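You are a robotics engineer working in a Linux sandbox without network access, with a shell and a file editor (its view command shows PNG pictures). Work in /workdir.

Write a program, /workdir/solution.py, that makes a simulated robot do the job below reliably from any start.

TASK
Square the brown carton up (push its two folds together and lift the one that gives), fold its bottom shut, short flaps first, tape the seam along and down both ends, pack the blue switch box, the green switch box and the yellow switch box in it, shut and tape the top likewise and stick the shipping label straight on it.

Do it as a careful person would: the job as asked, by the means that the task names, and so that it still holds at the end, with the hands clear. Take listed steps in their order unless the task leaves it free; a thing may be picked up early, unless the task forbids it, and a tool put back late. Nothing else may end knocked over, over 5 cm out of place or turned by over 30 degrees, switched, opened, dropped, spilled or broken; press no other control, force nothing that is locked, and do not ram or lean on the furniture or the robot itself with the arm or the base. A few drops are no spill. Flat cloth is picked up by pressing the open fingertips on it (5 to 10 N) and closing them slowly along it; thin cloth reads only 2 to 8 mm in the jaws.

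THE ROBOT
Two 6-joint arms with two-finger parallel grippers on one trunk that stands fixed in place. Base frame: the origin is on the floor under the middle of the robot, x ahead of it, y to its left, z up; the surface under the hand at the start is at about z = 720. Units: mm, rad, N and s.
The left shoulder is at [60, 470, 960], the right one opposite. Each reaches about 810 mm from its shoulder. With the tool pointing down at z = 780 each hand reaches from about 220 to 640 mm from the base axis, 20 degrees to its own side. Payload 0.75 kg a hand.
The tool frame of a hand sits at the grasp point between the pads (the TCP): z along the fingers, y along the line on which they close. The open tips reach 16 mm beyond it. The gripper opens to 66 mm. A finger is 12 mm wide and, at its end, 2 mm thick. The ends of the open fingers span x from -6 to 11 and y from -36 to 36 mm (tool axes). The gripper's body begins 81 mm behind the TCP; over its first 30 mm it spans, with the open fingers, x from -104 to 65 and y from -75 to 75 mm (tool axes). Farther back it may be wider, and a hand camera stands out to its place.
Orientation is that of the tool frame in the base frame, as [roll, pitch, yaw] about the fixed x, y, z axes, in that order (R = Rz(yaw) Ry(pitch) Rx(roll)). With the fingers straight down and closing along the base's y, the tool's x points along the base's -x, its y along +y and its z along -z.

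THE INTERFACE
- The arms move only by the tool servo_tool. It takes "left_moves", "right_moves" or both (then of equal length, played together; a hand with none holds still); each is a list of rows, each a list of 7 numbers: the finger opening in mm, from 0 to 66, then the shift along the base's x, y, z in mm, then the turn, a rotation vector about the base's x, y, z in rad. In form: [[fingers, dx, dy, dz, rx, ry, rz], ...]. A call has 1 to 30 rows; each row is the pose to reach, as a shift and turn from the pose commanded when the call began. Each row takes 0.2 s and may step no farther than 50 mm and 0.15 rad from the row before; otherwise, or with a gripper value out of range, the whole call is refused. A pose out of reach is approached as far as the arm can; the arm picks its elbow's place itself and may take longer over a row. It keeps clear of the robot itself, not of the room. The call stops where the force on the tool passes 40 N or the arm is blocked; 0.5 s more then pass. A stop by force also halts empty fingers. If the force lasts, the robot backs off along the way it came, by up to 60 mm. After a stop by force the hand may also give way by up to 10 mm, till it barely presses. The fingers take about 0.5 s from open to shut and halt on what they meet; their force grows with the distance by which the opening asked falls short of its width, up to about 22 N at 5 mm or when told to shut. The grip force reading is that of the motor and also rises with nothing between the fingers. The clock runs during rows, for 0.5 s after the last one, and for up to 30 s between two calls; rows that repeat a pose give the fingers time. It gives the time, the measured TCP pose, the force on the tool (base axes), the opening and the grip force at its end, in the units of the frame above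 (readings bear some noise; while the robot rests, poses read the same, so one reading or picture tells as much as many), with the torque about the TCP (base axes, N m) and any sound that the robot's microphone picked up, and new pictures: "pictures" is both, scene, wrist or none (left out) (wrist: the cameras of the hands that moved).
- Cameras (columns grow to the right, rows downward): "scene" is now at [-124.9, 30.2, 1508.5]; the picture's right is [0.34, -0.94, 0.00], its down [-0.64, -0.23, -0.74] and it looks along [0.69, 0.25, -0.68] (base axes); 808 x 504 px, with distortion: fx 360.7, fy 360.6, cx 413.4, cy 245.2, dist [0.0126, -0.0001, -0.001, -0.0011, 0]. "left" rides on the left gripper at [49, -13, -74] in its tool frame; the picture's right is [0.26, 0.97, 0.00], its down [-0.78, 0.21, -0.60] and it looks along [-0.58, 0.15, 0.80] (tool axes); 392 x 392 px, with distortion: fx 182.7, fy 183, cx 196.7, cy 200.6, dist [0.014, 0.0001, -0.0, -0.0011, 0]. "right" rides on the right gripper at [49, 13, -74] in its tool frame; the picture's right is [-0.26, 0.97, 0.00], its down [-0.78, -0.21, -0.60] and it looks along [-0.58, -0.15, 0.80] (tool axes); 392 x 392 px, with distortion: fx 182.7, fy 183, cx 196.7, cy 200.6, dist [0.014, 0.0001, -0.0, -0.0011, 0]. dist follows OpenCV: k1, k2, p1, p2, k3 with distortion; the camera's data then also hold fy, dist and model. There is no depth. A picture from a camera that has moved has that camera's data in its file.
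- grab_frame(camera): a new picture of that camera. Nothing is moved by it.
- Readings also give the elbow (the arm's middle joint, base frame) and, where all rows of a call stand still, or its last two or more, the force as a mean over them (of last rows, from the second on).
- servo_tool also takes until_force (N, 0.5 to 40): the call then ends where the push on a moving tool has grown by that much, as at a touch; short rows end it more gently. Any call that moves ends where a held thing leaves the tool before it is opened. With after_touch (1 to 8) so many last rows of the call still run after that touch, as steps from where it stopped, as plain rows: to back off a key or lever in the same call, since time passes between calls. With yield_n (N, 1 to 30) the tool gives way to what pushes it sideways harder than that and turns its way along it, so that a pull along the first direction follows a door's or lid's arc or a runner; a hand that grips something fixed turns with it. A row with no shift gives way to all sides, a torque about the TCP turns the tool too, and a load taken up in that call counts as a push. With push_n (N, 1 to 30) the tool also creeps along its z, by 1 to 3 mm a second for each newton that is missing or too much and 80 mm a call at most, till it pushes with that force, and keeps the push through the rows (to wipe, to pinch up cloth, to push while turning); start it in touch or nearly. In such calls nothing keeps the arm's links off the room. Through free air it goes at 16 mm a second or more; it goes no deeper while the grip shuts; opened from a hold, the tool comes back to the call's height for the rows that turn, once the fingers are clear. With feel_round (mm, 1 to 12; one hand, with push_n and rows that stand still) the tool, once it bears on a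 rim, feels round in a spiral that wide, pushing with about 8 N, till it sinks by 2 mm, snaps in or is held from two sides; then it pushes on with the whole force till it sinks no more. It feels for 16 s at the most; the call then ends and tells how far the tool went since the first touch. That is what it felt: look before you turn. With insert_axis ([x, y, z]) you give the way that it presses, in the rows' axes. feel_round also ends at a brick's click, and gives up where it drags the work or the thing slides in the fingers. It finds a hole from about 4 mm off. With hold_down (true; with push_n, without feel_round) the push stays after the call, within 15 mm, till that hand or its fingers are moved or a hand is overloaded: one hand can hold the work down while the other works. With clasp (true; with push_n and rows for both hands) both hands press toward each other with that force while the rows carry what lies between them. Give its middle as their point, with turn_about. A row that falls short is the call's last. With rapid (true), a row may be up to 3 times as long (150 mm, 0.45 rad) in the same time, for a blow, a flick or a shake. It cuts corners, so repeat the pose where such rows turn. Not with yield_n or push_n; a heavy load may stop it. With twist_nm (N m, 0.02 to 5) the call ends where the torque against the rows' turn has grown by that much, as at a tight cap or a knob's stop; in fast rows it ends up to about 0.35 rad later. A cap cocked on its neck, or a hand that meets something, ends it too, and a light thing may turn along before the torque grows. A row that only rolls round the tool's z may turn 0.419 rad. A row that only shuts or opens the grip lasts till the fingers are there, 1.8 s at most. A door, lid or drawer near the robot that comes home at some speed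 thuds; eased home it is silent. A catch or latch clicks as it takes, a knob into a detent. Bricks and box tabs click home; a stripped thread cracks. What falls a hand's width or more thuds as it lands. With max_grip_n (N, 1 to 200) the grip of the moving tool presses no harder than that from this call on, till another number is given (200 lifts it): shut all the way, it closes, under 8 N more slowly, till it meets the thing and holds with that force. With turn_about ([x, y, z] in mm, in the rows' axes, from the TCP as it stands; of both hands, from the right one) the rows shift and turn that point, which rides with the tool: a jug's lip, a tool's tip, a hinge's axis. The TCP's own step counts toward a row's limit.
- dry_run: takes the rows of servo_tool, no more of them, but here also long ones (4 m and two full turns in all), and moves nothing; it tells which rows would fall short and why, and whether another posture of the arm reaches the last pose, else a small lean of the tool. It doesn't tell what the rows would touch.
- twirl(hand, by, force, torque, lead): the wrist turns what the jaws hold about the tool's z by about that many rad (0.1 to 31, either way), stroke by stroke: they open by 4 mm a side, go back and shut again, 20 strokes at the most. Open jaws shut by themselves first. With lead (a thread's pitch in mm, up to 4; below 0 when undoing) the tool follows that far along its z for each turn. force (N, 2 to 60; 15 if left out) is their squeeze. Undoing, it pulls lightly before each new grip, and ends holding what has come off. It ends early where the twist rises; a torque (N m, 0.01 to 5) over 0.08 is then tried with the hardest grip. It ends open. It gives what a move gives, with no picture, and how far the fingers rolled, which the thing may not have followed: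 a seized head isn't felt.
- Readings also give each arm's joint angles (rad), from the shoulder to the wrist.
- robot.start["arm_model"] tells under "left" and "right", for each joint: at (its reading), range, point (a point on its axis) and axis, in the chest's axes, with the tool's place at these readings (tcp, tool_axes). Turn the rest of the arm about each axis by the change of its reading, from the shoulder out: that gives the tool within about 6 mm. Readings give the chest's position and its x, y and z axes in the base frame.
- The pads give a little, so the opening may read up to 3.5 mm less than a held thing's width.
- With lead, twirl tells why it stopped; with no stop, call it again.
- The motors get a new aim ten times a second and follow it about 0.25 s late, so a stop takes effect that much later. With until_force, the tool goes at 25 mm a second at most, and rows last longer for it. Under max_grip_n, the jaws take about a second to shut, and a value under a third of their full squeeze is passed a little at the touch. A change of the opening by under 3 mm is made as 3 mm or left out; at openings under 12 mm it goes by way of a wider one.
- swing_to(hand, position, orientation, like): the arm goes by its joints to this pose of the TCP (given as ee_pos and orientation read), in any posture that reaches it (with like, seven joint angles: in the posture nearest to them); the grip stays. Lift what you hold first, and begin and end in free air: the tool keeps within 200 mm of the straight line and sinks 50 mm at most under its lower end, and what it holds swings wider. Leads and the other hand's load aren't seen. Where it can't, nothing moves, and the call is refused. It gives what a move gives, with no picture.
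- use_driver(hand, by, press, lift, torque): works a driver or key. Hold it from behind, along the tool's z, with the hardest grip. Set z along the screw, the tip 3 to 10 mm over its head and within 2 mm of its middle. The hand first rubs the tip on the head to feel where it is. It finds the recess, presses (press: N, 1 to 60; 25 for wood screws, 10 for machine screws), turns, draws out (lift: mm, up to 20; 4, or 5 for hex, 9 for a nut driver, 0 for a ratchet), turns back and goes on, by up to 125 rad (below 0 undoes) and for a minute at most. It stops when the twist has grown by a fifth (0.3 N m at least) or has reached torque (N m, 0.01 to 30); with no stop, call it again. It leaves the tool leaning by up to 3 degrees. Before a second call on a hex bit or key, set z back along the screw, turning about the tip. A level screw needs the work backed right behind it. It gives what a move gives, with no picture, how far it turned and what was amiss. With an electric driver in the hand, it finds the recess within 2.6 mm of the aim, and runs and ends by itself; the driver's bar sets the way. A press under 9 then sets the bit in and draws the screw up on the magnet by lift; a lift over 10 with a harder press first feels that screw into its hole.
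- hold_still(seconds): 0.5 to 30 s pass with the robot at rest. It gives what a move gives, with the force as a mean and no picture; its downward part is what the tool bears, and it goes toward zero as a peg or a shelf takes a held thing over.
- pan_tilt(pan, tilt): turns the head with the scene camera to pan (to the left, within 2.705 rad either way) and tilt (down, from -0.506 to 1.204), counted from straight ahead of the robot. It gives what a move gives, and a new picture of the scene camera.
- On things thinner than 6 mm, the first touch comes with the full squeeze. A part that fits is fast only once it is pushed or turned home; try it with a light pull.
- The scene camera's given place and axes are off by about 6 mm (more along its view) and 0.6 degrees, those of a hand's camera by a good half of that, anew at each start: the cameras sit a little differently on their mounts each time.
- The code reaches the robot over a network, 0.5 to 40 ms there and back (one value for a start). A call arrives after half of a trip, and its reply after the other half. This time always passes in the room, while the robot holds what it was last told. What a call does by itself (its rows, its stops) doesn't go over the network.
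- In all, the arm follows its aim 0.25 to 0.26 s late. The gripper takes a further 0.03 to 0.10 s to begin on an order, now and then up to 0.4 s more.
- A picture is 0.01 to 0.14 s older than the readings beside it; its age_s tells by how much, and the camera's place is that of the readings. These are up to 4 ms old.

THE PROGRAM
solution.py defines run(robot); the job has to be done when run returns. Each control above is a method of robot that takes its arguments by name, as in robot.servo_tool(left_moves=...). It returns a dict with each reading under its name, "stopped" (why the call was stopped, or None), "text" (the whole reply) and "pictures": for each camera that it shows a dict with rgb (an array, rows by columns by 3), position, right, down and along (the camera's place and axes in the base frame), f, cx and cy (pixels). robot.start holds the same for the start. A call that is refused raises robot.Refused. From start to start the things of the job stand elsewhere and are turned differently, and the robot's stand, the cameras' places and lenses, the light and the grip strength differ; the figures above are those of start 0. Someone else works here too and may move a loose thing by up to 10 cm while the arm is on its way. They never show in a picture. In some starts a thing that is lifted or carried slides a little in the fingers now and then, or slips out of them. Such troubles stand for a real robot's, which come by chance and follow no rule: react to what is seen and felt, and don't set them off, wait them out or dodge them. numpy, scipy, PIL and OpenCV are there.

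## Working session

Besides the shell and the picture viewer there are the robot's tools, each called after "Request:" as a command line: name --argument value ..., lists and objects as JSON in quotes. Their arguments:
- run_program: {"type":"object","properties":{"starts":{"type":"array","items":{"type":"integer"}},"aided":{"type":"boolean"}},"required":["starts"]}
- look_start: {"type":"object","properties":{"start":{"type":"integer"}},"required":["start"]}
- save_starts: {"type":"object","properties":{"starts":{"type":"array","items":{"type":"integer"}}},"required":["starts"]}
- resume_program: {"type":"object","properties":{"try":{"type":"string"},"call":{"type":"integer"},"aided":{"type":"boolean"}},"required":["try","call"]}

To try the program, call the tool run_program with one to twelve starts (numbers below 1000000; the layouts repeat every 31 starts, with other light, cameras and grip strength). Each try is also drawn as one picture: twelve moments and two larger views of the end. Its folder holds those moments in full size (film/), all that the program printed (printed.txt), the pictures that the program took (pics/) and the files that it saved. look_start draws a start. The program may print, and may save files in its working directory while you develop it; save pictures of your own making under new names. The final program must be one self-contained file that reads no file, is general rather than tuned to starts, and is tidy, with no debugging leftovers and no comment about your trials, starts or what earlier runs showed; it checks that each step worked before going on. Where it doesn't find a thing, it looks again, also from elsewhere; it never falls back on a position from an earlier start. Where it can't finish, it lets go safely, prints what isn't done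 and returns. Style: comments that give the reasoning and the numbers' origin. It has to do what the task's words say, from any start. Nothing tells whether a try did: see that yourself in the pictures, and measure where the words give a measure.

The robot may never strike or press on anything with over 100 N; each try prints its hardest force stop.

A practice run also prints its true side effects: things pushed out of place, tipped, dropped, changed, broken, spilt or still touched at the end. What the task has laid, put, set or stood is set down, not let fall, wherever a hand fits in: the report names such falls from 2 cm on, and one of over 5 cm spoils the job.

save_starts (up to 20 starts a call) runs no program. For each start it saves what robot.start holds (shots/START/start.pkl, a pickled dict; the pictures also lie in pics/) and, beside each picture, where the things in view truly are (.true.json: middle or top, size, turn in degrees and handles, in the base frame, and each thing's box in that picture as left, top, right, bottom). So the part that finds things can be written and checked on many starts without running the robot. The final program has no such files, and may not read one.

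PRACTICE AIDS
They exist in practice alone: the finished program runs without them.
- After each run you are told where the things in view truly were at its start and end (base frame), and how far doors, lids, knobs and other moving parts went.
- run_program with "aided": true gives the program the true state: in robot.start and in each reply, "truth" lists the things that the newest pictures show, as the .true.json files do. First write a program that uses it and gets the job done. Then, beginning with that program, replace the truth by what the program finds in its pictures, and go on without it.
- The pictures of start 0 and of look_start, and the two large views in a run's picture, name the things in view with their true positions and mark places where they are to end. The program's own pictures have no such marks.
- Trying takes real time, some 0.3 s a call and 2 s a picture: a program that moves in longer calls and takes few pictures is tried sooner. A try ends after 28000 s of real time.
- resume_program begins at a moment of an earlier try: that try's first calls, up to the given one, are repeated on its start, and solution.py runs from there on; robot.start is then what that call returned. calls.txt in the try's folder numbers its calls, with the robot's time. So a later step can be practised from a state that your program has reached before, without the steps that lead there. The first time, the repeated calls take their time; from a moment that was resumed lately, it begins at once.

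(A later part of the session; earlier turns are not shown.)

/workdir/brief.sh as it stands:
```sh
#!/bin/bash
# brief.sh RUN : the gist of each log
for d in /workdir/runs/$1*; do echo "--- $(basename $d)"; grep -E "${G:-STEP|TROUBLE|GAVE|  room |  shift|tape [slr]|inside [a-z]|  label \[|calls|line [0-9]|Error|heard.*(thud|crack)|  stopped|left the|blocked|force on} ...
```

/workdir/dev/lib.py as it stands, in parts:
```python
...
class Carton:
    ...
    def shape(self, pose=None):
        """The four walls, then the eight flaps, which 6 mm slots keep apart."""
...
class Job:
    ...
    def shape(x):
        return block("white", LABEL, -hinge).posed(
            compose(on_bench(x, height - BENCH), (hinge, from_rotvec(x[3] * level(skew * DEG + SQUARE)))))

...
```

Request:
run_program --starts '[105,106,107,108,109,110,111,112,113,114,115,116]' --aided true

```text
start 105: the program ran to its end; ended at 1026 s after 558 calls; force stops 0; side effects: none; picture: runs/095_start105/film.png
truly, at the start (base frame, mm): brown carton middle [409.0, -220.0, 722.0], turned 7.0 degrees; blue switch box middle [366.0, -22.0, 743.0], turned 16.0 degrees; brown carton inside top [414.0, -264.0, 803.0], turned 7.0 degrees; green switch box middle [403.0, 72.0, 743.0], turned 4.0 degrees; yellow switch box middle [325.0, 186.0, 743.0], turned -175.0 degrees; shipping label middle [553.0, 87.0, 795.0], turned -88.0 degrees; brown carton left top flap middle [368.0, -137.0, 728.0], turned to 0.0 degrees (shut 90.0, open 0.0); brown carton left wall middle [379.0, -224.0, 728.0], turned to 2.0 degrees (shut 90.0, open 0.0); brown carton front top flap middle [398.0, -129.0, 722.0], turned to 0.0 degrees (shut 90.0, open 0.0); label feeder middle [579.0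, 88.0, 757.0], turned -88.0 degrees; brown carton left bottom flap middle [390.0, -310.0, 728.0], turned to 0.0 degrees (shut 90.0, open 0.0); brown carton front bottom flap middle [420.0, -311.0, 722.0], turned to 0.0 degrees (shut 90.0, open 0.0); brown carton back top flap middle [557.0, -110.0, 731.0], turned to 0.0 degrees (shut 90.0, open 0.0); brown carton back wall middle [568.0, -201.0, 731.0], turned to 178.0 degrees (shut 90.0, open 0.0); brown carton back bottom flap middle [579.0, -291.0, 731.0], turned to 0.0 degrees (shut 90.0, open 0.0)
truly, at the end (base frame, mm): brown carton middle [493.0, -183.0, 772.0], turned -68.0 degrees; shipping label middle [391.0, -223.0, 825.0], turned -160.0 degrees; red tape gun middle [428.0, -506.0, 749.0], turned 5.0 degrees; brown carton right top flap middle [444.0, -277.0, 819.0], turned to 90.0 degrees (shut 90.0, open 0.0); brown carton right wall middle [458.0, -316.0, 772.0], turned to 91.1 degrees (shut 90.0, open 0.0); brown carton back top flap middle [378.0, -225.0, 823.0], turned to 90.3 degrees (shut 90.0, open 0.0)
truly, parts that move: brown carton left top flap turns from 90 (shut) to 0 (open) degrees: 0 at the start, 0 to 99.8 on the way, 90 at the end; brown carton left wall turns from 90 (shut) to 0 (open) degrees: 2 at the start, 2 to 135 on the way, 91.1 at the end; brown carton front top flap turns from 90 (shut) to 0 (open) degrees: 0 at the start, -13.4 to 90.3 on the way, 90.2 at the end; brown carton left bottom flap turns from 90 (shut) to 0 (open) degrees: 0 at the start, 0 to 102.4 on the way, 89.7 at the end; brown carton front bottom flap turns from 90 (shut) to 0 (open) degrees: 0 at the start, -1.5 to 90.3 on the way, 90 at the end; brown carton back top flap turns from 90 (shut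) to 0 (open) degrees: 0 at the start, -1.5 to 90.3 on the way, 90.3 at the end; brown carton back wall turns from 90 (shut) to 0 (open) degrees: 178 at the start, 45 to 178 on the way, 88.9 at the end; brown carton back bottom flap turns from 90 (shut) to 0 (open) degrees: 0 at the start, -15.6 to 90.3 on the way, 90 at the end

start 106: the program ran to its end; ended at 907 s after 515 calls; force stops 0; side effects: none; picture: runs/095_start106/film.png
truly, at the start (base frame, mm): brown carton middle [428.0, -150.0, 722.0], turned -90.0 degrees; blue switch box middle [480.0, 36.0, 743.0], turned 113.0 degrees; brown carton inside top [383.0, -150.0, 803.0], turned -90.0 degrees; green switch box middle [356.0, 96.0, 743.0], turned 177.0 degrees; yellow switch box middle [423.0, 187.0, 743.0], turned 1.0 degrees; shipping label middle [583.0, 100.0, 795.0], turned -90.0 degrees; brown carton left bottom flap middle [341.0, -120.0, 728.0], turned to 0.0 degrees (shut 90.0, open 0.0); brown carton front bottom flap middle [337.0, -150.0, 722.0], turned to 0.0 degrees (shut 90.0, open 0.0); label feeder middle [609.0, 100.0, 757.0], turned -90.0 degrees; brown carton left wall middle [428.0, -120.0, 728.0], turned to 2.0 degrees (shut 90.0, open 0.0); brown carton back bottom flap middle [337.0, -310.0, 731.0], turned to 0.0 degrees (shut 90.0, open 0.0); brown carton left top flap middle [515.0, -120.0, 728.0], turned to 0.0 degrees (shut 90.0, open 0.0); brown carton back wall middle [428.0, -310.0, 731.0], turned to 178.0 degrees (shut 90.0, open 0.0); brown carton front top flap middle [519.0, -150.0, 722.0], turned to 0.0 degrees (shut 90.0, open 0.0); brown carton back top flap middle [519.0, -310.0, 731.0], turned to 0.0 degrees (shut 90.0,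 open 0.0)
truly, at the end (base frame, mm): brown carton middle [490.0, -158.0, 772.0], turned -66.0 degrees; shipping label middle [390.0, -205.0, 825.0], turned -156.0 degrees; red tape gun middle [465.0, -534.0, 749.0], turned 8.0 degrees; brown carton right top flap middle [445.0, -255.0, 819.0], turned to 90.0 degrees (shut 90.0, open 0.0); brown carton right wall middle [460.0, -292.0, 772.0], turned to 91.2 degrees (shut 90.0, open 0.0); brown carton back top flap middle [376.0, -205.0, 823.0], turned to 90.3 degrees (shut 90.0, open 0.0)
truly, parts that move: brown carton left bottom flap turns from 90 (shut) to 0 (open) degrees: 0 at the start, 0 to 103.9 on the way, 89.7 at the end; brown carton front bottom flap turns from 90 (shut) to 0 (open) degrees: 0 at the start, -1.4 to 90.3 on the way, 90 at the end; brown carton left wall turns from 90 (shut) to 0 (open) degrees: 2 at the start, 2 to 135 on the way, 91.2 at the end; brown carton back bottom flap turns from 90 (shut) to 0 (open) degrees: 0 at the start, -25 to 90.3 on the way, 90 at the end; brown carton left top flap turns from 90 (shut) to 0 (open) degrees: 0 at the start, 0 to 102.2 on the way, 90 at the end; brown carton back wall turns from 90 (shut) to 0 (open) degrees: 178 at the start, 45 to 178 on the way, 88.8 at the end; brown carton front top flap turns from 90 (shut) to 0 (open) degrees: 0 at the start, -23.7 to 90.3 on the way, 90.2 at the end; brown carton back top flap turns from 90 (shut) to 0 (open) degrees: 0 at the start, -1.9 to 90.3 on the way, 90.3 at the end

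start 107: the program ran to its end; ended at 898 s after 498 calls; force stops 0; side effects: none; picture: runs/095_start107/film.png
truly, at the start (base frame, mm): brown carton middle [348.0, -133.0, 722.0], turned -99.0 degrees; blue switch box middle [314.0, 74.0, 743.0], turned -4.0 degrees; brown carton inside top [304.0, -126.0, 803.0], turned -99.0 degrees; green switch box middle [379.0, 151.0, 743.0], turned -1.0 degrees; yellow switch box middle [394.0, 234.0, 743.0], turned -165.0 degrees; shipping label middle [534.0, 88.0, 795.0], turned -92.0 degrees; brown carton left top flap middle [439.0, -117.0, 728.0], turned to 0.0 degrees (shut 90.0, open 0.0); brown carton left wall middle [353.0, -104.0, 728.0], turned to 2.0 degrees (shut 90.0, open 0.0); brown carton front top flap middle [439.0, -147.0, 722.0], turned to 0.0 degrees (shut 90.0, open 0.0); brown carton left bottom flap middle [267.0, -90.0, 728.0], turned to 0.0 degrees (shut 90.0, open 0.0); brown carton front bottom flap middle [258.0, -119.0, 722.0], turned to 0.0 degrees (shut 90.0, open 0.0); brown carton back top flap middle [414.0, -305.0, 731.0], turned to 0.0 degrees (shut 90.0, open 0.0); brown carton back wall middle [324.0, -291.0, 731.0], turned to 178.0 degrees (shut 90.0, open 0.0); brown carton back bottom flap middle [234.0, -277.0, 731.0], turned to 0.0 degrees (shut 90.0, open 0.0); label feeder middle [560.0, 87.0, 757.0], turned -92.0 degrees; leaflet middle [761.0, -120.0, 853.0], turned -93.0 degrees
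truly, at the end (base frame, mm): brown carton middle [494.0, -168.0, 772.0], turned -66.0 degrees; shipping label middle [395.0, -214.0, 825.0], turned -156.0 degrees; red tape gun middle [498.0, -515.0, 749.0], turned 20.0 degrees; brown carton right top flap middle [448.0, -264.0, 819.0], turned to 90.0 degrees (shut 90.0, open 0.0); brown carton right wall middle [463.0, -302.0, 772.0], turned to 91.4 degrees (shut 90.0, open 0.0); brown carton back top flap middle [380.0, -214.0, 823.0], turned to 90.3 degrees (shut 90.0, open 0.0)
truly, parts that move: brown carton left top flap turns from 90 (shut) to 0 (open) degrees: 0 at the start, 0 to 103.7 on the way, 90 at the end; brown carton left wall turns from 90 (shut) to 0 (open) degrees: 2 at the start, 2 to 135 on the way, 91.4 at the end; brown carton front top flap turns from 90 (shut) to 0 (open) degrees: 0 at the start, -22.9 to 90.3 on the way, 90.2 at the end; brown carton left bottom flap turns from 90 (shut) to 0 (open) degrees: 0 at the start, 0 to 103.8 on the way, 89.7 at the end; brown carton front bottom flap turns from 90 (shut) to 0 (open) degrees: 0 at the start, -1.2 to 90.3 on the way, 90 at the end; brown carton back top flap turns from 90 (shut) to 0 (open) degrees: 0 at the start, -1.2 to 90.3 on the way, 90.3 at the end; brown carton back wall turns from 90 (shut) to 0 (open) degrees: 178 at the start, 45 to 178 on the way, 88.6 at the end; brown carton back bottom flap turns from 90 (shut) to 0 (open) degrees: 0 at the start, -25.2 to 90.3 on the way, 90 at the end

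start 108: the program ran to its end; ended at 932 s after 513 calls; force stops 0; side effects: none; picture: runs/095_start108/film.png
truly, at the start (base frame, mm): brown carton middle [378.0, -100.0, 722.0], turned -90.0 degrees; blue switch box middle [373.0, 65.0, 743.0], turned 2.0 degrees; brown carton inside top [333.0, -100.0, 803.0], turned -90.0 degrees; green switch box middle [379.0, 151.0, 743.0], turned -1.0 degrees; yellow switch box middle [373.0, 237.0, 743.0], turned 1.0 degrees; shipping label middle [533.0, 150.0, 795.0], turned -90.0 degrees; brown carton left wall middle [378.0, -70.0, 728.0], turned to 2.0 degrees (shut 90.0, open 0.0); brown carton left bottom flap middle [291.0, -70.0, 728.0], turned to 0.0 degrees (shut 90.0, open 0.0); brown carton front bottom flap middle [287.0, -100.0, 722.0], turned to 0.0 degrees (shut 90.0, open 0.0); brown carton left top flap middle [465.0, -70.0, 728.0], turned to 0.0 degrees (shut 90.0, open 0.0); brown carton front top flap middle [469.0, -100.0, 722.0], turned to 0.0 degrees (shut 90.0, open 0.0); brown carton back wall middle [378.0, -260.0, 731.0], turned to 178.0 degrees (shut 90.0, open 0.0); brown carton back bottom flap middle [287.0, -260.0, 731.0], turned to 0.0 degrees (shut 90.0, open 0.0); brown carton back top flap middle [469.0, -260.0, 731.0], turned to 0.0 degrees (shut 90.0, open 0.0); label feeder middle [559.0, 150.0, 757.0], turned -90.0 degrees
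truly, at the end (base frame, mm): brown carton middle [480.0, -175.0, 772.0], turned -68.0 degrees; shipping label middle [379.0, -218.0, 825.0], turned -160.0 degrees; red tape gun middle [412.0, -487.0, 749.0], turned 9.0 degrees; brown carton right top flap middle [431.0, -269.0, 819.0], turned to 90.0 degrees (shut 90.0, open 0.0); brown carton right wall middle [445.0, -307.0, 772.0], turned to 91.4 degrees (shut 90.0, open 0.0); brown carton back top flap middle [364.0, -217.0, 823.0], turned to 90.3 degrees (shut 90.0, open 0.0)
truly, parts that move: brown carton left wall turns from 90 (shut) to 0 (open) degrees: 2 at the start, 2 to 135 on the way, 91.4 at the end; brown carton left bottom flap turns from 90 (shut) to 0 (open) degrees: 0 at the start, 0 to 104.4 on the way, 89.7 at the end; brown carton front bottom flap turns from 90 (shut) to 0 (open) degrees: 0 at the start, -1.1 to 90.3 on the way, 90 at the end; brown carton left top flap turns from 90 (shut) to 0 (open) degrees: 0 at the start, 0 to 103.6 on the way, 90 at the end; brown carton front top flap turns from 90 (shut) to 0 (open) degrees: 0 at the start, -21.2 to 90.3 on the way, 90.2 at the end; brown carton back wall turns from 90 (shut) to 0 (open) degrees: 178 at the start, 45 to 178 on the way, 88.6 at the end; brown carton back bottom flap turns from 90 (shut) to 0 (open) degrees: 0 at the start, -24.8 to 90.3 on the way, 90 at the end; brown carton back top flap turns from 90 (shut) to 0 (open) degrees: 0 at the start, -1.1 to 90.3 on the way, 90.3 at the end

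start 109: the program ran to its end; ended at 1035 s after 562 calls; force stops 0; side effects: none; picture: runs/095_start109/film.png
truly, at the start (base frame, mm): blue switch box middle [486.0, 12.0, 743.0], turned 1.0 degrees; brown carton inside top [437.0, -196.0, 803.0], turned -79.0 degrees; green switch box middle [350.0, 60.0, 743.0], turned -18.0 degrees; yellow switch box middle [526.0, 195.0, 743.0], turned -178.0 degrees; shipping label middle [622.0, 81.0, 795.0], turned -119.0 degrees; brown carton left bottom flap middle [390.0, -175.0, 728.0], turned to 0.0 degrees (shut 90.0, open 0.0); brown carton front bottom flap middle [392.0, -205.0, 722.0], turned to 0.0 degrees (shut 90.0, open 0.0); brown carton left wall middle [475.0, -158.0, 728.0], turned to 2.0 degrees (shut 90.0, open 0.0); brown carton back bottom flap middle [423.0, -362.0, 731.0], turned to 0.0 degrees (shut 90.0, open 0.0); brown carton back wall middle [512.0, -344.0, 731.0], turned to 178.0 degrees (shut 90.0, open 0.0); brown carton left top flap middle [561.0, -141.0, 728.0], turned to 0.0 degrees (shut 90.0, open 0.0); brown carton front top flap middle [571.0, -170.0, 722.0], turned to 0.0 degrees (shut 90.0, open 0.0); brown carton back top flap middle [602.0, -326.0, 731.0], turned to 0.0 degrees (shut 90.0, open 0.0)
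truly, at the end (base frame, mm): brown carton middle [489.0, -160.0, 772.0], turned -67.0 degrees; shipping label middle [390.0, -204.0, 825.0], turned -157.0 degrees; brown carton right top flap middle [442.0, -256.0, 819.0], turned to 90.0 degrees (shut 90.0, open 0.0); red tape gun middle [545.0, -569.0, 749.0], turned 31.0 degrees; brown carton right wall middle [457.0, -293.0, 772.0], turned to 91.2 degrees (shut 90.0, open 0.0); brown carton back top flap middle [375.0, -205.0, 823.0], turned to 90.3 degrees (shut 90.0, open 0.0)
truly, parts that move: brown carton left bottom flap turns from 90 (shut) to 0 (open) degrees: 0 at the start, 0 to 103.2 on the way, 89.7 at the end; brown carton front bottom flap turns from 90 (shut) to 0 (open) degrees: 0 at the start, -1.8 to 90.3 on the way, 90 at the end; brown carton left wall turns from 90 (shut) to 0 (open) degrees: 2 at the start, 2 to 135 on the way, 91.2 at the end; brown carton back bottom flap turns from 90 (shut) to 0 (open) degrees: 0 at the start, -23.7 to 90.3 on the way, 90 at the end; brown carton back wall turns from 90 (shut) to 0 (open) degrees: 178 at the start, 45 to 178 on the way, 88.8 at the end; brown carton left top flap turns from 90 (shut) to 0 (open) degrees: 0 at the start, 0 to 103.5 on the way, 90 at the end; brown carton front top flap turns from 90 (shut) to 0 (open) degrees: 0 at the start, -21.1 to 90.3 on the way, 90.2 at the end; brown carton back top flap turns from 90 (shut) to 0 (open) degrees: 0 at the start, -1.6 to 90.3 on the way, 90.3 at the end

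start 110: the program ran to its end; ended at 939 s after 528 calls; force stops 0; side effects: none; picture: runs/095_start110/film.png
truly, at the start (base frame, mm): brown carton middle [378.0, -150.0, 722.0], turned -90.0 degrees; blue switch box middle [373.0, 15.0, 743.0], turned 2.0 degrees; brown carton inside top [333.0, -150.0, 803.0], turned -90.0 degrees; green switch box middle [517.0, 201.0, 743.0], turned -1.0 degrees; yellow switch box middle [350.0, 122.0, 743.0], turned -140.0 degrees; shipping label middle [533.0, 100.0, 795.0], turned -90.0 degrees; label feeder middle [559.0, 100.0, 757.0], turned -90.0 degrees; brown carton left wall middle [378.0, -120.0, 728.0], turned to 2.0 degrees (shut 90.0, open 0.0); brown carton left top flap middle [465.0, -120.0, 728.0], turned to 0.0 degrees (shut 90.0, open 0.0); brown carton left bottom flap middle [291.0, -120.0, 728.0], turned to 0.0 degrees (shut 90.0, open 0.0); brown carton front top flap middle [469.0, -150.0, 722.0], turned to 0.0 degrees (shut 90.0, open 0.0); brown carton front bottom flap middle [287.0, -150.0, 722.0], turned to 0.0 degrees (shut 90.0, open 0.0); brown carton back wall middle [378.0, -310.0, 731.0], turned to 178.0 degrees (shut 90.0, open 0.0); brown carton back top flap middle [469.0, -310.0, 731.0], turned to 0.0 degrees (shut 90.0, open 0.0); brown carton back bottom flap middle [287.0, -310.0, 731.0], turned to 0.0 degrees (shut 90.0, open 0.0); red tape gun middle [412.0, -538.0, 749.0], turned 6.0 degrees
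truly, at the end (base frame, mm): brown carton middle [489.0, -158.0, 772.0], turned -66.0 degrees; shipping label middle [388.0, -205.0, 825.0], turned -157.0 degrees; red tape gun middle [411.0, -537.0, 749.0], turned 10.0 degrees; brown carton right top flap middle [443.0, -254.0, 819.0], turned to 90.0 degrees (shut 90.0, open 0.0); brown carton right wall middle [459.0, -292.0, 772.0], turned to 91.2 degrees (shut 90.0, open 0.0); brown carton back top flap middle [375.0, -205.0, 823.0], turned to 90.3 degrees (shut 90.0, open 0.0)
truly, parts that move: brown carton left wall turns from 90 (shut) to 0 (open) degrees: 2 at the start, 2 to 135 on the way, 91.2 at the end; brown carton left top flap turns from 90 (shut) to 0 (open) degrees: 0 at the start, 0 to 101.7 on the way, 90 at the end; brown carton left bottom flap turns from 90 (shut) to 0 (open) degrees: 0 at the start, 0 to 103.2 on the way, 89.7 at the end; brown carton front top flap turns from 90 (shut) to 0 (open) degrees: 0 at the start, -17.4 to 90.3 on the way, 90.2 at the end; brown carton front bottom flap turns from 90 (shut) to 0 (open) degrees: 0 at the start, -1.8 to 90.3 on the way, 90 at the end; brown carton back wall turns from 90 (shut) to 0 (open) degrees: 178 at the start, 45 to 178 on the way, 88.8 at the end; brown carton back top flap turns from 90 (shut) to 0 (open) degrees: 0 at the start, -1.8 to 90.3 on the way, 90.3 at the end; brown carton back bottom flap turns from 90 (shut) to 0 (open) degrees: 0 at the start, -24 to 90.3 on the way, 90 at the end

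start 111: the program ran to its end; ended at 983 s after 544 calls; force stops 0; side effects: none; picture: runs/095_start111/film.png
truly, at the start (base frame, mm): brown carton middle [453.0, -181.0, 722.0], turned -79.0 degrees; blue switch box middle [298.0, 106.0, 743.0], turned -93.0 degrees; brown carton inside top [409.0, -189.0, 803.0], turned -79.0 degrees; green switch box middle [500.0, 53.0, 743.0], turned 150.0 degrees; yellow switch box middle [406.0, 181.0, 743.0], turned 14.0 degrees; shipping label middle [631.0, 65.0, 795.0], turned -78.0 degrees; brown carton left bottom flap middle [361.0, -168.0, 728.0], turned to 0.0 degrees (shut 90.0, open 0.0); brown carton front bottom flap middle [363.0, -199.0, 722.0], turned to 0.0 degrees (shut 90.0, open 0.0); brown carton left wall middle [447.0, -151.0, 728.0], turned to 2.0 degrees (shut 90.0, open 0.0); brown carton back bottom flap middle [395.0, -355.0, 731.0], turned to 0.0 degrees (shut 90.0, open 0.0); brown carton left top flap middle [532.0, -134.0, 728.0], turned to 0.0 degrees (shut 90.0, open 0.0); brown carton front top flap middle [542.0, -162.0, 722.0], turned to 0.0 degrees (shut 90.0, open 0.0); brown carton back wall middle [484.0, -337.0, 731.0], turned to 178.0 degrees (shut 90.0, open 0.0); label feeder middle [656.0, 70.0, 757.0], turned -78.0 degrees; brown carton back top flap middle [574.0, -319.0, 731.0], turned to 0.0 degrees (shut 90.0, open 0.0)
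truly, at the end (base frame, mm): brown carton middle [499.0, -158.0, 772.0], turned -66.0 degrees; shipping label middle [450.0, -178.0, 825.0], turned -155.0 degrees; red tape gun middle [539.0, -564.0, 749.0], turned 35.0 degrees; brown carton right top flap middle [453.0, -254.0, 819.0], turned to 90.0 degrees (shut 90.0, open 0.0); brown carton right wall middle [469.0, -292.0, 772.0], turned to 91.2 degrees (shut 90.0, open 0.0); brown carton back top flap middle [385.0, -205.0, 823.0], turned to 90.1 degrees (shut 90.0, open 0.0)
truly, parts that move: brown carton left bottom flap turns from 90 (shut) to 0 (open) degrees: 0 at the start, 0 to 104.3 on the way, 89.7 at the end; brown carton front bottom flap turns from 90 (shut) to 0 (open) degrees: 0 at the start, -2.2 to 90.3 on the way, 90 at the end; brown carton left wall turns from 90 (shut) to 0 (open) degrees: 2 at the start, 2 to 135 on the way, 91.2 at the end; brown carton back bottom flap turns from 90 (shut) to 0 (open) degrees: 0 at the start, -22.9 to 90.3 on the way, 90 at the end; brown carton left top flap turns from 90 (shut) to 0 (open) degrees: 0 at the start, 0 to 104.3 on the way, 90 at the end; brown carton front top flap turns from 90 (shut) to 0 (open) degrees: 0 at the start, -21.2 to 90.3 on the way, 90.3 at the end; brown carton back wall turns from 90 (shut) to 0 (open) degrees: 178 at the start, 45 to 178 on the way, 88.8 at the end; brown carton back top flap turns from 90 (shut) to 0 (open) degrees: 0 at the start, -2.4 to 90.3 on the way, 90.1 at the end

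start 112: the program ran to its end; ended at 1014 s after 550 calls; force stops 0; side effects: none; picture: runs/095_start112/film.png
truly, at the start (base frame, mm): brown carton middle [418.0, -219.0, 722.0], turned -100.0 degrees; blue switch box middle [342.0, -35.0, 743.0], turned 3.0 degrees; brown carton inside top [374.0, -212.0, 803.0], turned -100.0 degrees; green switch box middle [335.0, 62.0, 743.0], turned -1.0 degrees; yellow switch box middle [402.0, 139.0, 743.0], turned 8.0 degrees; shipping label middle [522.0, 21.0, 795.0], turned -92.0 degrees; brown carton left wall middle [423.0, -189.0, 728.0], turned to 2.0 degrees (shut 90.0, open 0.0); brown carton left bottom flap middle [337.0, -175.0, 728.0], turned to 0.0 degrees (shut 90.0, open 0.0); brown carton front bottom flap middle [328.0, -204.0, 722.0], turned to 0.0 degrees (shut 90.0, open 0.0); brown carton left top flap middle [509.0, -204.0, 728.0], turned to 0.0 degrees (shut 90.0, open 0.0); brown carton back wall middle [391.0, -377.0, 731.0], turned to 178.0 degrees (shut 90.0, open 0.0); brown carton front top flap middle [508.0, -234.0, 722.0], turned to 0.0 degrees (shut 90.0, open 0.0); brown carton back bottom flap middle [301.0, -361.0, 731.0], turned to 0.0 degrees (shut 90.0, open 0.0); brown carton back top flap middle [481.0, -392.0, 731.0], turned to 0.0 degrees (shut 90.0, open 0.0); label feeder middle [548.0, 20.0, 757.0], turned -92.0 degrees; leaflet middle [772.0, -313.0, 853.0], turned -90.0 degrees
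truly, at the end (base frame, mm): brown carton middle [491.0, -186.0, 772.0], turned -68.0 degrees; shipping label middle [391.0, -227.0, 825.0], turned -160.0 degrees; brown carton right top flap middle [442.0, -280.0, 819.0], turned to 90.0 degrees (shut 90.0, open 0.0); brown carton right wall middle [456.0, -319.0, 772.0], turned to 91.5 degrees (shut 90.0, open 0.0); brown carton back top flap middle [376.0, -228.0, 823.0], turned to 90.3 degrees (shut 90.0, open 0.0); red tape gun middle [533.0, -614.0, 749.0], turned 4.0 degrees; brown carton back wall middle [338.0, -243.0, 772.0], turned to 88.5 degrees (shut 90.0, open 0.0)
truly, parts that move: brown carton left wall turns from 90 (shut) to 0 (open) degrees: 2 at the start, 2 to 135 on the way, 91.5 at the end; brown carton left bottom flap turns from 90 (shut) to 0 (open) degrees: 0 at the start, 0 to 104.2 on the way, 89.7 at the end; brown carton front bottom flap turns from 90 (shut) to 0 (open) degrees: 0 at the start, -0.7 to 90.3 on the way, 90 at the end; brown carton left top flap turns from 90 (shut) to 0 (open) degrees: 0 at the start, 0 to 104.4 on the way, 90 at the end; brown carton back wall turns from 90 (shut) to 0 (open) degrees: 178 at the start, 45 to 178 on the way, 88.5 at the end; brown carton front top flap turns from 90 (shut) to 0 (open) degrees: 0 at the start, -22 to 90.3 on the way, 90.2 at the end; brown carton back bottom flap turns from 90 (shut) to 0 (open) degrees: 0 at the start, -24.8 to 90.3 on the way, 90 at the end; brown carton back top flap turns from 90 (shut) to 0 (open) degrees: 0 at the start, -0.9 to 90.3 on the way, 90.3 at the end

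start 113: the program ran to its end; ended at 1142 s after 611 calls; force stops 0; side effects: none; picture: runs/095_start113/film.png
truly, at the start (base frame, mm): blue switch box middle [418.0, 128.0, 743.0], turned 167.0 degrees; brown carton inside top [377.0, -77.0, 803.0], turned -88.0 degrees; green switch box middle [504.0, 242.0, 743.0], turned 90.0 degrees; yellow switch box middle [330.0, 297.0, 743.0], turned 4.0 degrees; shipping label middle [665.0, 124.0, 795.0], turned -85.0 degrees; brown carton left bottom flap middle [333.0, -49.0, 728.0], turned to 0.0 degrees (shut 90.0, open 0.0); brown carton front bottom flap middle [331.0, -79.0, 722.0], turned to 0.0 degrees (shut 90.0, open 0.0); brown carton left wall middle [421.0, -45.0, 728.0], turned to 2.0 degrees (shut 90.0, open 0.0); brown carton back bottom flap middle [337.0, -239.0, 731.0], turned to 0.0 degrees (shut 90.0, open 0.0); brown carton back wall middle [428.0, -235.0, 731.0], turned to 178.0 degrees (shut 90.0, open 0.0); brown carton left top flap middle [508.0, -42.0, 728.0], turned to 0.0 degrees (shut 90.0, open 0.0); brown carton front top flap middle [513.0, -72.0, 722.0], turned to 0.0 degrees (shut 90.0, open 0.0); brown carton back top flap middle [519.0, -232.0, 731.0], turned to 0.0 degrees (shut 90.0, open 0.0); red tape gun middle [466.0, -419.0, 749.0], turned 19.0 degrees; label feeder middle [691.0, 126.0, 757.0], turned -85.0 degrees
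truly, at the end (base frame, mm): brown carton middle [492.0, -157.0, 772.0], turned -66.0 degrees; shipping label middle [442.0, -180.0, 825.0], turned -155.0 degrees; red tape gun middle [475.0, -433.0, 749.0], turned 13.0 degrees; brown carton right top flap middle [447.0, -253.0, 819.0], turned to 90.0 degrees (shut 90.0, open 0.0); brown carton right wall middle [462.0, -291.0, 772.0], turned to 91.2 degrees (shut 90.0, open 0.0); brown carton back top flap middle [378.0, -204.0, 823.0], turned to 90.1 degrees (shut 90.0, open 0.0)
truly, parts that move: brown carton left bottom flap turns from 90 (shut) to 0 (open) degrees: 0 at the start, 0 to 103 on the way, 89.7 at the end; brown carton front bottom flap turns from 90 (shut) to 0 (open) degrees: 0 at the start, -1.4 to 90.3 on the way, 90 at the end; brown carton left wall turns from 90 (shut) to 0 (open) degrees: 2 at the start, 2 to 135 on the way, 91.2 at the end; brown carton back bottom flap turns from 90 (shut) to 0 (open) degrees: 0 at the start, -24.6 to 90.3 on the way, 90 at the end; brown carton back wall turns from 90 (shut) to 0 (open) degrees: 178 at the start, 45 to 178 on the way, 88.8 at the end; brown carton left top flap turns from 90 (shut) to 0 (open) degrees: 0 at the start, 0 to 100.9 on the way, 90 at the end; brown carton front top flap turns from 90 (shut) to 0 (open) degrees: 0 at the start, -21.3 to 90.3 on the way, 90.3 at the end; brown carton back top flap turns from 90 (shut) to 0 (open) degrees: 0 at the start, -1.3 to 90.3 on the way, 90.1 at the end

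start 114: the program ran to its end; ended at 1050 s after 577 calls; force stops 0; side effects: none; picture: runs/095_start114/film.png
truly, at the start (base frame, mm): brown carton middle [388.0, -129.0, 722.0], turned -88.0 degrees; blue switch box middle [443.0, 74.0, 743.0], turned 1.0 degrees; brown carton inside top [344.0, -131.0, 803.0], turned -88.0 degrees; green switch box middle [421.0, 200.0, 743.0], turned 106.0 degrees; yellow switch box middle [329.0, 232.0, 743.0], turned 87.0 degrees; shipping label middle [582.0, 114.0, 795.0], turned -118.0 degrees; brown carton left bottom flap middle [300.0, -102.0, 728.0], turned to 0.0 degrees (shut 90.0, open 0.0); label feeder middle [605.0, 102.0, 757.0], turned -118.0 degrees; brown carton left wall middle [387.0, -99.0, 728.0], turned to 2.0 degrees (shut 90.0, open 0.0); brown carton front bottom flap middle [297.0, -132.0, 722.0], turned to 0.0 degrees (shut 90.0, open 0.0); brown carton left top flap middle [474.0, -95.0, 728.0], turned to 0.0 degrees (shut 90.0, open 0.0); brown carton front top flap middle [480.0, -125.0, 722.0], turned to 0.0 degrees (shut 90.0, open 0.0); brown carton back bottom flap middle [304.0, -292.0, 731.0], turned to 0.0 degrees (shut 90.0, open 0.0); brown carton back wall middle [395.0, -288.0, 731.0], turned to 178.0 degrees (shut 90.0, open 0.0); brown carton back top flap middle [486.0, -285.0, 731.0], turned to 0.0 degrees (shut 90.0, open 0.0)
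truly, at the end (base frame, mm): brown carton middle [493.0, -179.0, 772.0], turned -67.0 degrees; shipping label middle [392.0, -225.0, 825.0], turned -158.0 degrees; brown carton right top flap middle [446.0, -274.0, 819.0], turned to 90.0 degrees (shut 90.0, open 0.0); brown carton right wall middle [461.0, -312.0, 772.0], turned to 91.4 degrees (shut 90.0, open 0.0); brown carton back top flap middle [378.0, -223.0, 823.0], turned to 90.3 degrees (shut 90.0, open 0.0); red tape gun middle [544.0, -448.0, 749.0], turned 22.0 degrees; brown carton back wall middle [341.0, -239.0, 772.0], turned to 88.6 degrees (shut 90.0, open 0.0)
truly, parts that move: brown carton left bottom flap turns from 90 (shut) to 0 (open) degrees: 0 at the start, 0 to 103.2 on the way, 89.7 at the end; brown carton left wall turns from 90 (shut) to 0 (open) degrees: 2 at the start, 2 to 135 on the way, 91.4 at the end; brown carton front bottom flap turns from 90 (shut) to 0 (open) degrees: 0 at the start, -1.4 to 90.3 on the way, 90 at the end; brown carton left top flap turns from 90 (shut) to 0 (open) degrees: 0 at the start, 0 to 102 on the way, 90 at the end; brown carton front top flap turns from 90 (shut) to 0 (open) degrees: 0 at the start, -21.7 to 90.3 on the way, 90.2 at the end; brown carton back bottom flap turns from 90 (shut) to 0 (open) degrees: 0 at the start, -23.5 to 90.3 on the way, 90 at the end; brown carton back wall turns from 90 (shut) to 0 (open) degrees: 178 at the start, 45 to 178 on the way, 88.6 at the end; brown carton back top flap turns from 90 (shut) to 0 (open) degrees: 0 at the start, -1.6 to 90.3 on the way, 90.3 at the end

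start 115: the program ran to its end; ended at 1001 s after 549 calls; force stops 0; side effects: none; picture: runs/095_start115/film.png
truly, at the start (base frame, mm): brown carton middle [483.0, 10.0, 722.0], turned -99.0 degrees; blue switch box middle [287.0, 55.0, 743.0], turned -92.0 degrees; brown carton inside top [439.0, 17.0, 803.0], turned -99.0 degrees; green switch box middle [397.0, 218.0, 743.0], turned -6.0 degrees; yellow switch box middle [416.0, 320.0, 743.0], turned 11.0 degrees; shipping label middle [562.0, 293.0, 795.0], turned -105.0 degrees; brown carton back bottom flap middle [369.0, -134.0, 731.0], turned to 0.0 degrees (shut 90.0, open 0.0); brown carton front bottom flap middle [393.0, 24.0, 722.0], turned to 0.0 degrees (shut 90.0, open 0.0); brown carton left bottom flap middle [402.0, 53.0, 728.0], turned to 0.0 degrees (shut 90.0, open 0.0); brown carton back wall middle [459.0, -148.0, 731.0], turned to 178.0 degrees (shut 90.0, open 0.0); brown carton left wall middle [488.0, 40.0, 728.0], turned to 2.0 degrees (shut 90.0, open 0.0); label feeder middle [587.0, 287.0, 757.0], turned -105.0 degrees; brown carton back top flap middle [549.0, -162.0, 731.0], turned to 0.0 degrees (shut 90.0, open 0.0); brown carton front top flap middle [574.0, -4.0, 722.0], turned to 0.0 degrees (shut 90.0, open 0.0); brown carton left top flap middle [574.0, 27.0, 728.0], turned to 0.0 degrees (shut 90.0, open 0.0); red tape gun middle [446.0, -428.0, 749.0], turned 19.0 degrees
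truly, at the end (base frame, mm): brown carton middle [484.0, -174.0, 772.0], turned -66.0 degrees; shipping label middle [445.0, -194.0, 825.0], turned -157.0 degrees; red tape gun middle [461.0, -428.0, 749.0], turned 20.0 degrees; brown carton right top flap middle [439.0, -271.0, 819.0], turned to 90.0 degrees (shut 90.0, open 0.0); brown carton right wall middle [455.0, -308.0, 772.0], turned to 91.3 degrees (shut 90.0, open 0.0); brown carton back top flap middle [371.0, -221.0, 823.0], turned to 90.1 degrees (shut 90.0, open 0.0); brown carton back wall middle [334.0, -238.0, 772.0], turned to 88.7 degrees (shut 90.0, open 0.0)
truly, parts that move: brown carton back bottom flap turns from 90 (shut) to 0 (open) degrees: 0 at the start, -22.7 to 90.3 on the way, 90 at the end; brown carton front bottom flap turns from 90 (shut) to 0 (open) degrees: 0 at the start, -2 to 90.3 on the way, 90 at the end; brown carton left bottom flap turns from 90 (shut) to 0 (open) degrees: 0 at the start, 0 to 104.8 on the way, 89.7 at the end; brown carton back wall turns from 90 (shut) to 0 (open) degrees: 178 at the start, 45 to 178 on the way, 88.7 at the end; brown carton left wall turns from 90 (shut) to 0 (open) degrees: 2 at the start, 2 to 135 on the way, 91.3 at the end; brown carton back top flap turns from 90 (shut) to 0 (open) degrees: 0 at the start, -2.3 to 90.3 on the way, 90.1 at the end; brown carton front top flap turns from 90 (shut) to 0 (open) degrees: 0 at the start, -21.8 to 90.3 on the way, 90.3 at the end; brown carton left top flap turns from 90 (shut) to 0 (open) degrees: 0 at the start, 0 to 101.7 on the way, 90 at the end

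start 116: the program ran to its end; ended at 1124 s after 619 calls; force stops 0; side effects: none; picture: runs/095_start116/film.png
truly, at the start (base frame, mm): brown carton middle [375.0, -161.0, 722.0], turned 0.0 degrees; blue switch box middle [352.0, 13.0, 743.0], turned -3.0 degrees; brown carton inside top [375.0, -205.0, 803.0], turned 0.0 degrees; green switch box middle [360.0, 105.0, 743.0], turned 4.0 degrees; yellow switch box middle [329.0, 194.0, 743.0], turned 9.0 degrees; shipping label middle [508.0, 75.0, 795.0], turned -98.0 degrees; label feeder middle [534.0, 72.0, 757.0], turned -98.0 degrees; brown carton left top flap middle [344.0, -73.0, 728.0], turned to 0.0 degrees (shut 90.0, open 0.0); brown carton front top flap middle [374.0, -69.0, 722.0], turned to 0.0 degrees (shut 90.0, open 0.0); brown carton left wall middle [345.0, -161.0, 728.0], turned to 2.0 degrees (shut 90.0, open 0.0); brown carton left bottom flap middle [345.0, -248.0, 728.0], turned to 0.0 degrees (shut 90.0, open 0.0); brown carton front bottom flap middle [375.0, -252.0, 722.0], turned to 0.0 degrees (shut 90.0, open 0.0); brown carton back top flap middle [534.0, -69.0, 731.0], turned to 0.0 degrees (shut 90.0, open 0.0); brown carton back wall middle [535.0, -160.0, 731.0], turned to 178.0 degrees (shut 90.0, open 0.0); brown carton back bottom flap middle [535.0, -252.0, 731.0], turned to 0.0 degrees (shut 90.0, open 0.0)
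truly, at the end (base frame, mm): brown carton middle [481.0, -156.0, 772.0], turned -67.0 degrees; shipping label middle [382.0, -198.0, 825.0], turned -156.0 degrees; red tape gun middle [482.0, -445.0, 749.0], turned 8.0 degrees; brown carton right top flap middle [435.0, -251.0, 819.0], turned to 90.0 degrees (shut 90.0, open 0.0); brown carton right wall middle [450.0, -289.0, 772.0], turned to 91.3 degrees (shut 90.0, open 0.0); brown carton back top flap middle [367.0, -201.0, 823.0], turned to 90.3 degrees (shut 90.0, open 0.0)
truly, parts that move: brown carton left top flap turns from 90 (shut) to 0 (open) degrees: 0 at the start, 0 to 101.8 on the way, 90 at the end; brown carton front top flap turns from 90 (shut) to 0 (open) degrees: 0 at the start, -19 to 90.3 on the way, 90.2 at the end; brown carton left wall turns from 90 (shut) to 0 (open) degrees: 2 at the start, 2 to 135 on the way, 91.3 at the end; brown carton left bottom flap turns from 90 (shut) to 0 (open) degrees: 0 at the start, 0 to 102 on the way, 89.7 at the end; brown carton front bottom flap turns from 90 (shut) to 0 (open) degrees: 0 at the start, -0.8 to 90.3 on the way, 90 at the end; brown carton back top flap turns from 90 (shut) to 0 (open) degrees: 0 at the start, -1 to 90.3 on the way, 90.3 at the end; brown carton back wall turns from 90 (shut) to 0 (open) degrees: 178 at the start, 45 to 178 on the way, 88.7 at the end; brown carton back bottom flap turns from 90 (shut) to 0 (open) degrees: 0 at the start, -23 to 90.3 on the way, 90 at the end
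```

```bash
cd /workdir; G='STEP [09]|TROUBLE|GAVE|^   tape|inside [a-z]|  label \[|line [0-9]|Error|heard.*(thud|crack)|  stopped|left the|blocked|force on|out of reach|slide gun' W=75 C=1100 ./brief.sh 095 | sed 's/inside //g;s/ tape //g;s/\[ /[/g'; cat runs/095*/printed.txt
```

```text
--- 095_start105
S0@0|scene [53 48 45 49 50 49 48 45 42 42 44]|left [67 72 76 82]|right [78 74 73 71]| blue [-20. 8. 27.]| blue [-53. 7. 30.]| blue [-52. 7. 30.]| blue [-50. 5. 29.]| green [23. 11. 28.]| blue [-78. 3. 33.]| green [85. 8. 28.]| blue [-79. 3. 33.]| green [84. 9. 28.]| blue [-77. 3. 36.]| green [85. 9. 28.]| yellow [6. 5. 28.]|scene [53 51 49 46 50 47 49 40 47 48 49]|left [62 49 57 54]|right [67 62 60 65]|S9@521| label [388 -218 -67] [394 -226. -68 39] [382 -219 -65] 0.83 1| label [388 -218 -67] [397 -219 -69 0] [397 -219 -69] 1 1|

--- 095_start106
S0@0|scene [45 39 43 50 53 47 42 43 40 36 30]|left [68 59 69 59]|right [75 72 72 75]| blue [-21. 9. 27.]| yellow [221. 256. 44.]| blue [-73. 5. 34.]| blue [-71. 6. 34.]| blue [-70. 6. 33.]| green [24. 7. 27.]| blue [-82. 4. 27.]| green [84. 6. 28.]| blue [-82. 4. 27.]| green [84. 4. 28.]| blue [-82. 5. 29.]| green [85. 8. 28.]| yellow [1. 8. 28.]|scene [47 38 38 34 37 37 35 33 34 35 38]|left [60 45 48 49]|right [85 79 77 75]|S9@478| label [379 -205 -65] [380 -210 -65 34. ] [372 -208 -62] 0.86 1| label [379 -205 -65] [386 -206 -65 0] [386 -206 -65] 1 1|

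--- 095_start107
S0@0|scene [50 46 43 44 46 47 46 46 45 45 48]|left [53 47 52 58]|right [79 77 80 76]| blue [-21. 8. 26.]| blue [-74. 6. 34.]| blue [-74. 7. 34.]| blue [-74. 6. 35.]| green [22. 10. 27.]| blue [-84. 9. 27.]| green [84. 8. 29.]| blue [-83. 9. 27.]| green [84. 9. 29.]| blue [-84. 9. 27.]| green [83. 8. 29.]| yellow [-1. 8. 29.]|scene [51 47 46 43 46 47 42 45 48 49 52]|left [75 69 70 65]|right [69 62 64 67]|S9@461| label [380 -212 -66] [381 -215 -67. 34] [373 -212 -64] 0.87 0.99| label [380 -212 -66] [389 -212 -66 -0] [389 -212 -66] 1 1|

--- 095_start108
S0@0|scene [51 51 48 49 49 49 46 48 48 46 51]|left [74 60 69 70]|right [62 58 60 59]| blue [-21. 9. 26.]| yellow [155. 245. 28.]| blue [-73. 8. 30.]| blue [-73. 7. 30.]| blue [-73. 8. 29.]| green [23. 8. 27.]| blue [-83. 5. 27.]| green [84. 6. 28.]| yellow [166. 242. 33.]| blue [-83. 5. 27.]| green [84. 6. 28.]| blue [-83. 5. 27.]| green [84. 5. 29.]| yellow [-0. 9. 28.]|scene [51 47 48 46 47 48 47 47 48 49 52]|left [82 69 68 70]|right [65 62 64 62]|S9@476| label [376. -214 -66] [380 -223 -64 40] [367 -216 -61] 0.81 0.97| label [376. -214 -66] [384 -213 -69. -0] [384 -213 -69. ] 0.99 1|

--- 095_start109
S0@0|scene [52 64 60 65 65 65 62 59 59 55 55]|left [52 48 50 51]|right [86 76 81 83]| blue [-20. 8. 26.]| blue [-69. 5. 37.]| blue [-69. 5. 36.]| blue [-67. 6. 36.]| green [22. 6. 27.]| blue [-77. 5. 30.]| green [85. 4. 29.]| blue [-77. 5. 29.]| green [85. 3. 29.]| blue [-77. 5. 29.]| green [85. 3. 29.]| yellow [4. 4. 29.]|scene [35 49 54 55 60 61 60 57 59 58 58]|left [42 37 41 41]|right [96 81 81 79]|S9@525| label [378 -204 -66] [381 -205. -63 32] [374 -204 -61] 0.76 0.96| label [378 -204 -66] [387 -205 -67 -0] [387 -205 -67] 1 1|

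--- 095_start110
S0@0|scene [42 46 49 55 56 59 57 55 54 50 50]|left [83 75 81 67]|right [76 72 74 74]| blue [-21. 11. 27.]| blue [-63. 10. 29.]| blue [-63. 10. 29.]| blue [-64. 10. 29.]| green [-208. 11. 42.]| blue [-62. 10. 28.]| green [21. 9. 27.]| blue [-81. 13. 27.]| green [82. 6. 29.]| blue [-82. 13. 26.]| green [80. 7. 29.]| yellow [-206. 9. 57.]| blue [-82. 13. 27.]| green [82. 6. 29.]| yellow [-1. 9. 28.]|scene [43 38 35 41 48 49 51 51 53 55 53]|left [81 75 77 64]|right [82 76 76 74]|S9@491| label [373 -203 -66. ] [378 -203 -64 33] [371. -201 -62] 0.76 0.96| label [373 -203 -66. ] [381 -205 -66 0] [381 -205 -66] 1 1|

--- 095_start111
S0@0|scene [54 46 46 46 47 46 44 45 43 42 45]|left [54 56 59 51]|right [87 75 81 80]| blue [-17. 8. 26.]| blue [-35. 7. 30.]| green [-253. 65. 56.]| blue [-73. 5. 36.]| blue [-74. 5. 36.]| blue [-73. 6. 34.]| green [23. 6. 28.]| blue [-81. 7. 26.]| green [85. 3. 29.]| blue [-81. 7. 26.]| green [84. 4. 29.]| blue [-81. 7. 26.]| green [83. 4. 29.]| yellow [4. 5. 29.]|scene [50 45 46 45 48 47 44 43 43 44 42]|left [66 64 60 58]|right [89 76 74 69]|S9@508| label [452 -179 -66] [452 -194 -65 39] [455 -180 -68] 0.59 0.99| label [452 -179 -66] [448 -183 -64 -0] [448 -183 -64] 0.99 1|

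--- 095_start112
S0@0|scene [62 59 54 51 48 50 48 45 45 43 44]|left [68 70 68 67]|right [75 76 75 75]| blue [-22. 9. 28.]| green [-210. 102. 45.]| yellow [276. 32. 63.]| blue [-51. 8. 31.]| green [-246. 22. 45.]| blue [-51. 8. 31.]| green [-201. 4. 57.]| blue [-51. 7. 28.]| green [23. 8. 27.]| blue [-77. 4. 30.]| green [83. 2. 29.]| blue [-77. 4. 30.]| green [84. 3. 29.]| yellow [275. 32. 63.]| blue [-76. 4. 31.]| green [84. 1. 29.]| yellow [5. 6. 27.]|scene [58 56 54 48 50 48 46 43 41 44 45]|left [60 50 54 55]|right [75 71 68 65]|S9@511| label [390 -224 -67] [394 -232 -67 39] [382 -225 -64] 0.78 1| label [390 -224 -67] [398 -223 -69 -0] [398 -223 -69] 1 1|

--- 095_start113
S0@0|scene [51 47 42 44 41 45 42 42 41 38 39]|left [57 58 59 65]|right [90 83 87 89]| blue [-21. 12. 27.]| blue [-70. 12. 29.]| blue [-70. 12. 29.]| blue [-69. 12. 29.]| green [21. 12. 26.]| blue [-82. 14. 27.]| green [82. 12. 27.]| blue [-82. 13. 27.]| green [82. 12. 27.]| blue [-83. 13. 27.]| green [81. 10. 27.]| yellow [-0. 12. 28.]|scene [45 43 41 38 43 40 42 42 43 42 43]|left [77 67 70 63]|right [95 87 88 82]|S9@575| label [441 -179 -66] [446 -179 -66 33] [449 -172 -68] 0.88 0.92| label [441 -179 -66] [436 -184. -65 0] [436 -184. -65] 0.92 1|

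--- 095_start114
S0@0|scene [53 52 47 52 51 51 50 47 49 47 49]|left [54 52 55 48]|right [80 83 79 78]| blue [-20. 13. 26.]| blue [-49. 13. 28.]| blue [-49. 12. 28.]| blue [-47. 12. 28.]| green [20. 12. 27.]| blue [-75. 10. 36.]| green [17. 20. 27.]| !387 left hand out of reach, approached as far as the arm can: row 10 (row| blue [-83. 7. 27.]| green [75. 18. 35.]| blue [-83. 6. 27.]| green [74. 17. 35.]| blue [-83. 7. 27.]| green [75. 18. 34.]| yellow [-7. 11. 28.]|scene [49 49 49 46 49 48 49 48 48 49 49]|left [61 58 56 54]|right [72 67 69 66]|S9@540| label [387 -224 -67] [384 -220 -64 33] [376 -218 -62] 0.79 1| label [387 -224 -67] [394 -225 -67 0] [394 -225 -67] 1 1|

--- 095_start115
S0@0|scene [45 44 39 40 38 38 36 33 32 31 30]|left [47 45 44 44]|right [88 87 90 91]| blue [-20. 12. 27.]| blue [-52. 11. 28.]| blue [-51. 11. 28.]| blue [-50. 12. 30.]| green [24. 16. 27.]| blue [-82. 15. 26.]| green [79. 16. 27.]| blue [-81. 15. 27.]| green [80. 16. 27.]| blue [-81. 15. 27.]| green [79. 16. 30.]| yellow [1. 9. 28.]|scene [41 41 40 38 38 38 36 33 35 36 30]|left [65 62 58 52]|right [102 98 93 89]|S9@512| label [443 -191. -65] [452 -188 -60 35] [442 -186 -58] 0.79 0.93| label [443 -191. -65] [449 -192 -66 0] [449 -192 -66] 0.97 1|

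--- 095_start116
S0@0|scene [58 56 49 53 52 52 50 50 50 51 54]|left [73 65 71 67]|right [93 87 85 85]| !294 stopped in row 5 (left hand): the held thing left the tool; the comma| TROUBLE the left hand has lost what it held| blue [-21. 8. 27.]| blue [-57. 8. 31.]| blue [-57. 8. 31.]| blue [-55. 7. 30.]| green [25. 8. 27.]| blue [-82. 9. 27.]| green [78. 8. 29.]| !418 stopped in row 5 (left hand): the held thing left the tool; the comma| TROUBLE the left hand has lost what it held| blue [-82. 9. 27.]| green [79. 8. 28.]| blue [-82. 9. 27.]| green [79. 8. 28.]| blue [-82. 9. 27.]| green [79. 8. 28.]| blue [-82. 10. 27.]| green [79. 8. 28.]| yellow [-3. 11. 29.]|scene [58 54 51 50 51 50 51 48 50 49 51]|left [67 60 61 60]|right [66 57 62 58]|S9@582| label [376 -200 -66] [379 -202 -64 31] [373 -202 -62] 0.76 1| label [376 -200 -66] [384 -198 -66. -0] [384 -198 -66. ] 1 1|
```

```bash
cd /workdir && ls runs/095_start111/film | tail -4; python3 -c "
import cv2
im=cv2.imread('runs/095_start111/film.png'); print(im.shape)
h=im.shape[0]; cv2.imwrite('v/a.png',im[int(h*0.55):])"
```

```text
08_809s.png
09_907s.png
10_929s.png
11_983s.png
(1000, 1280, 3)
```

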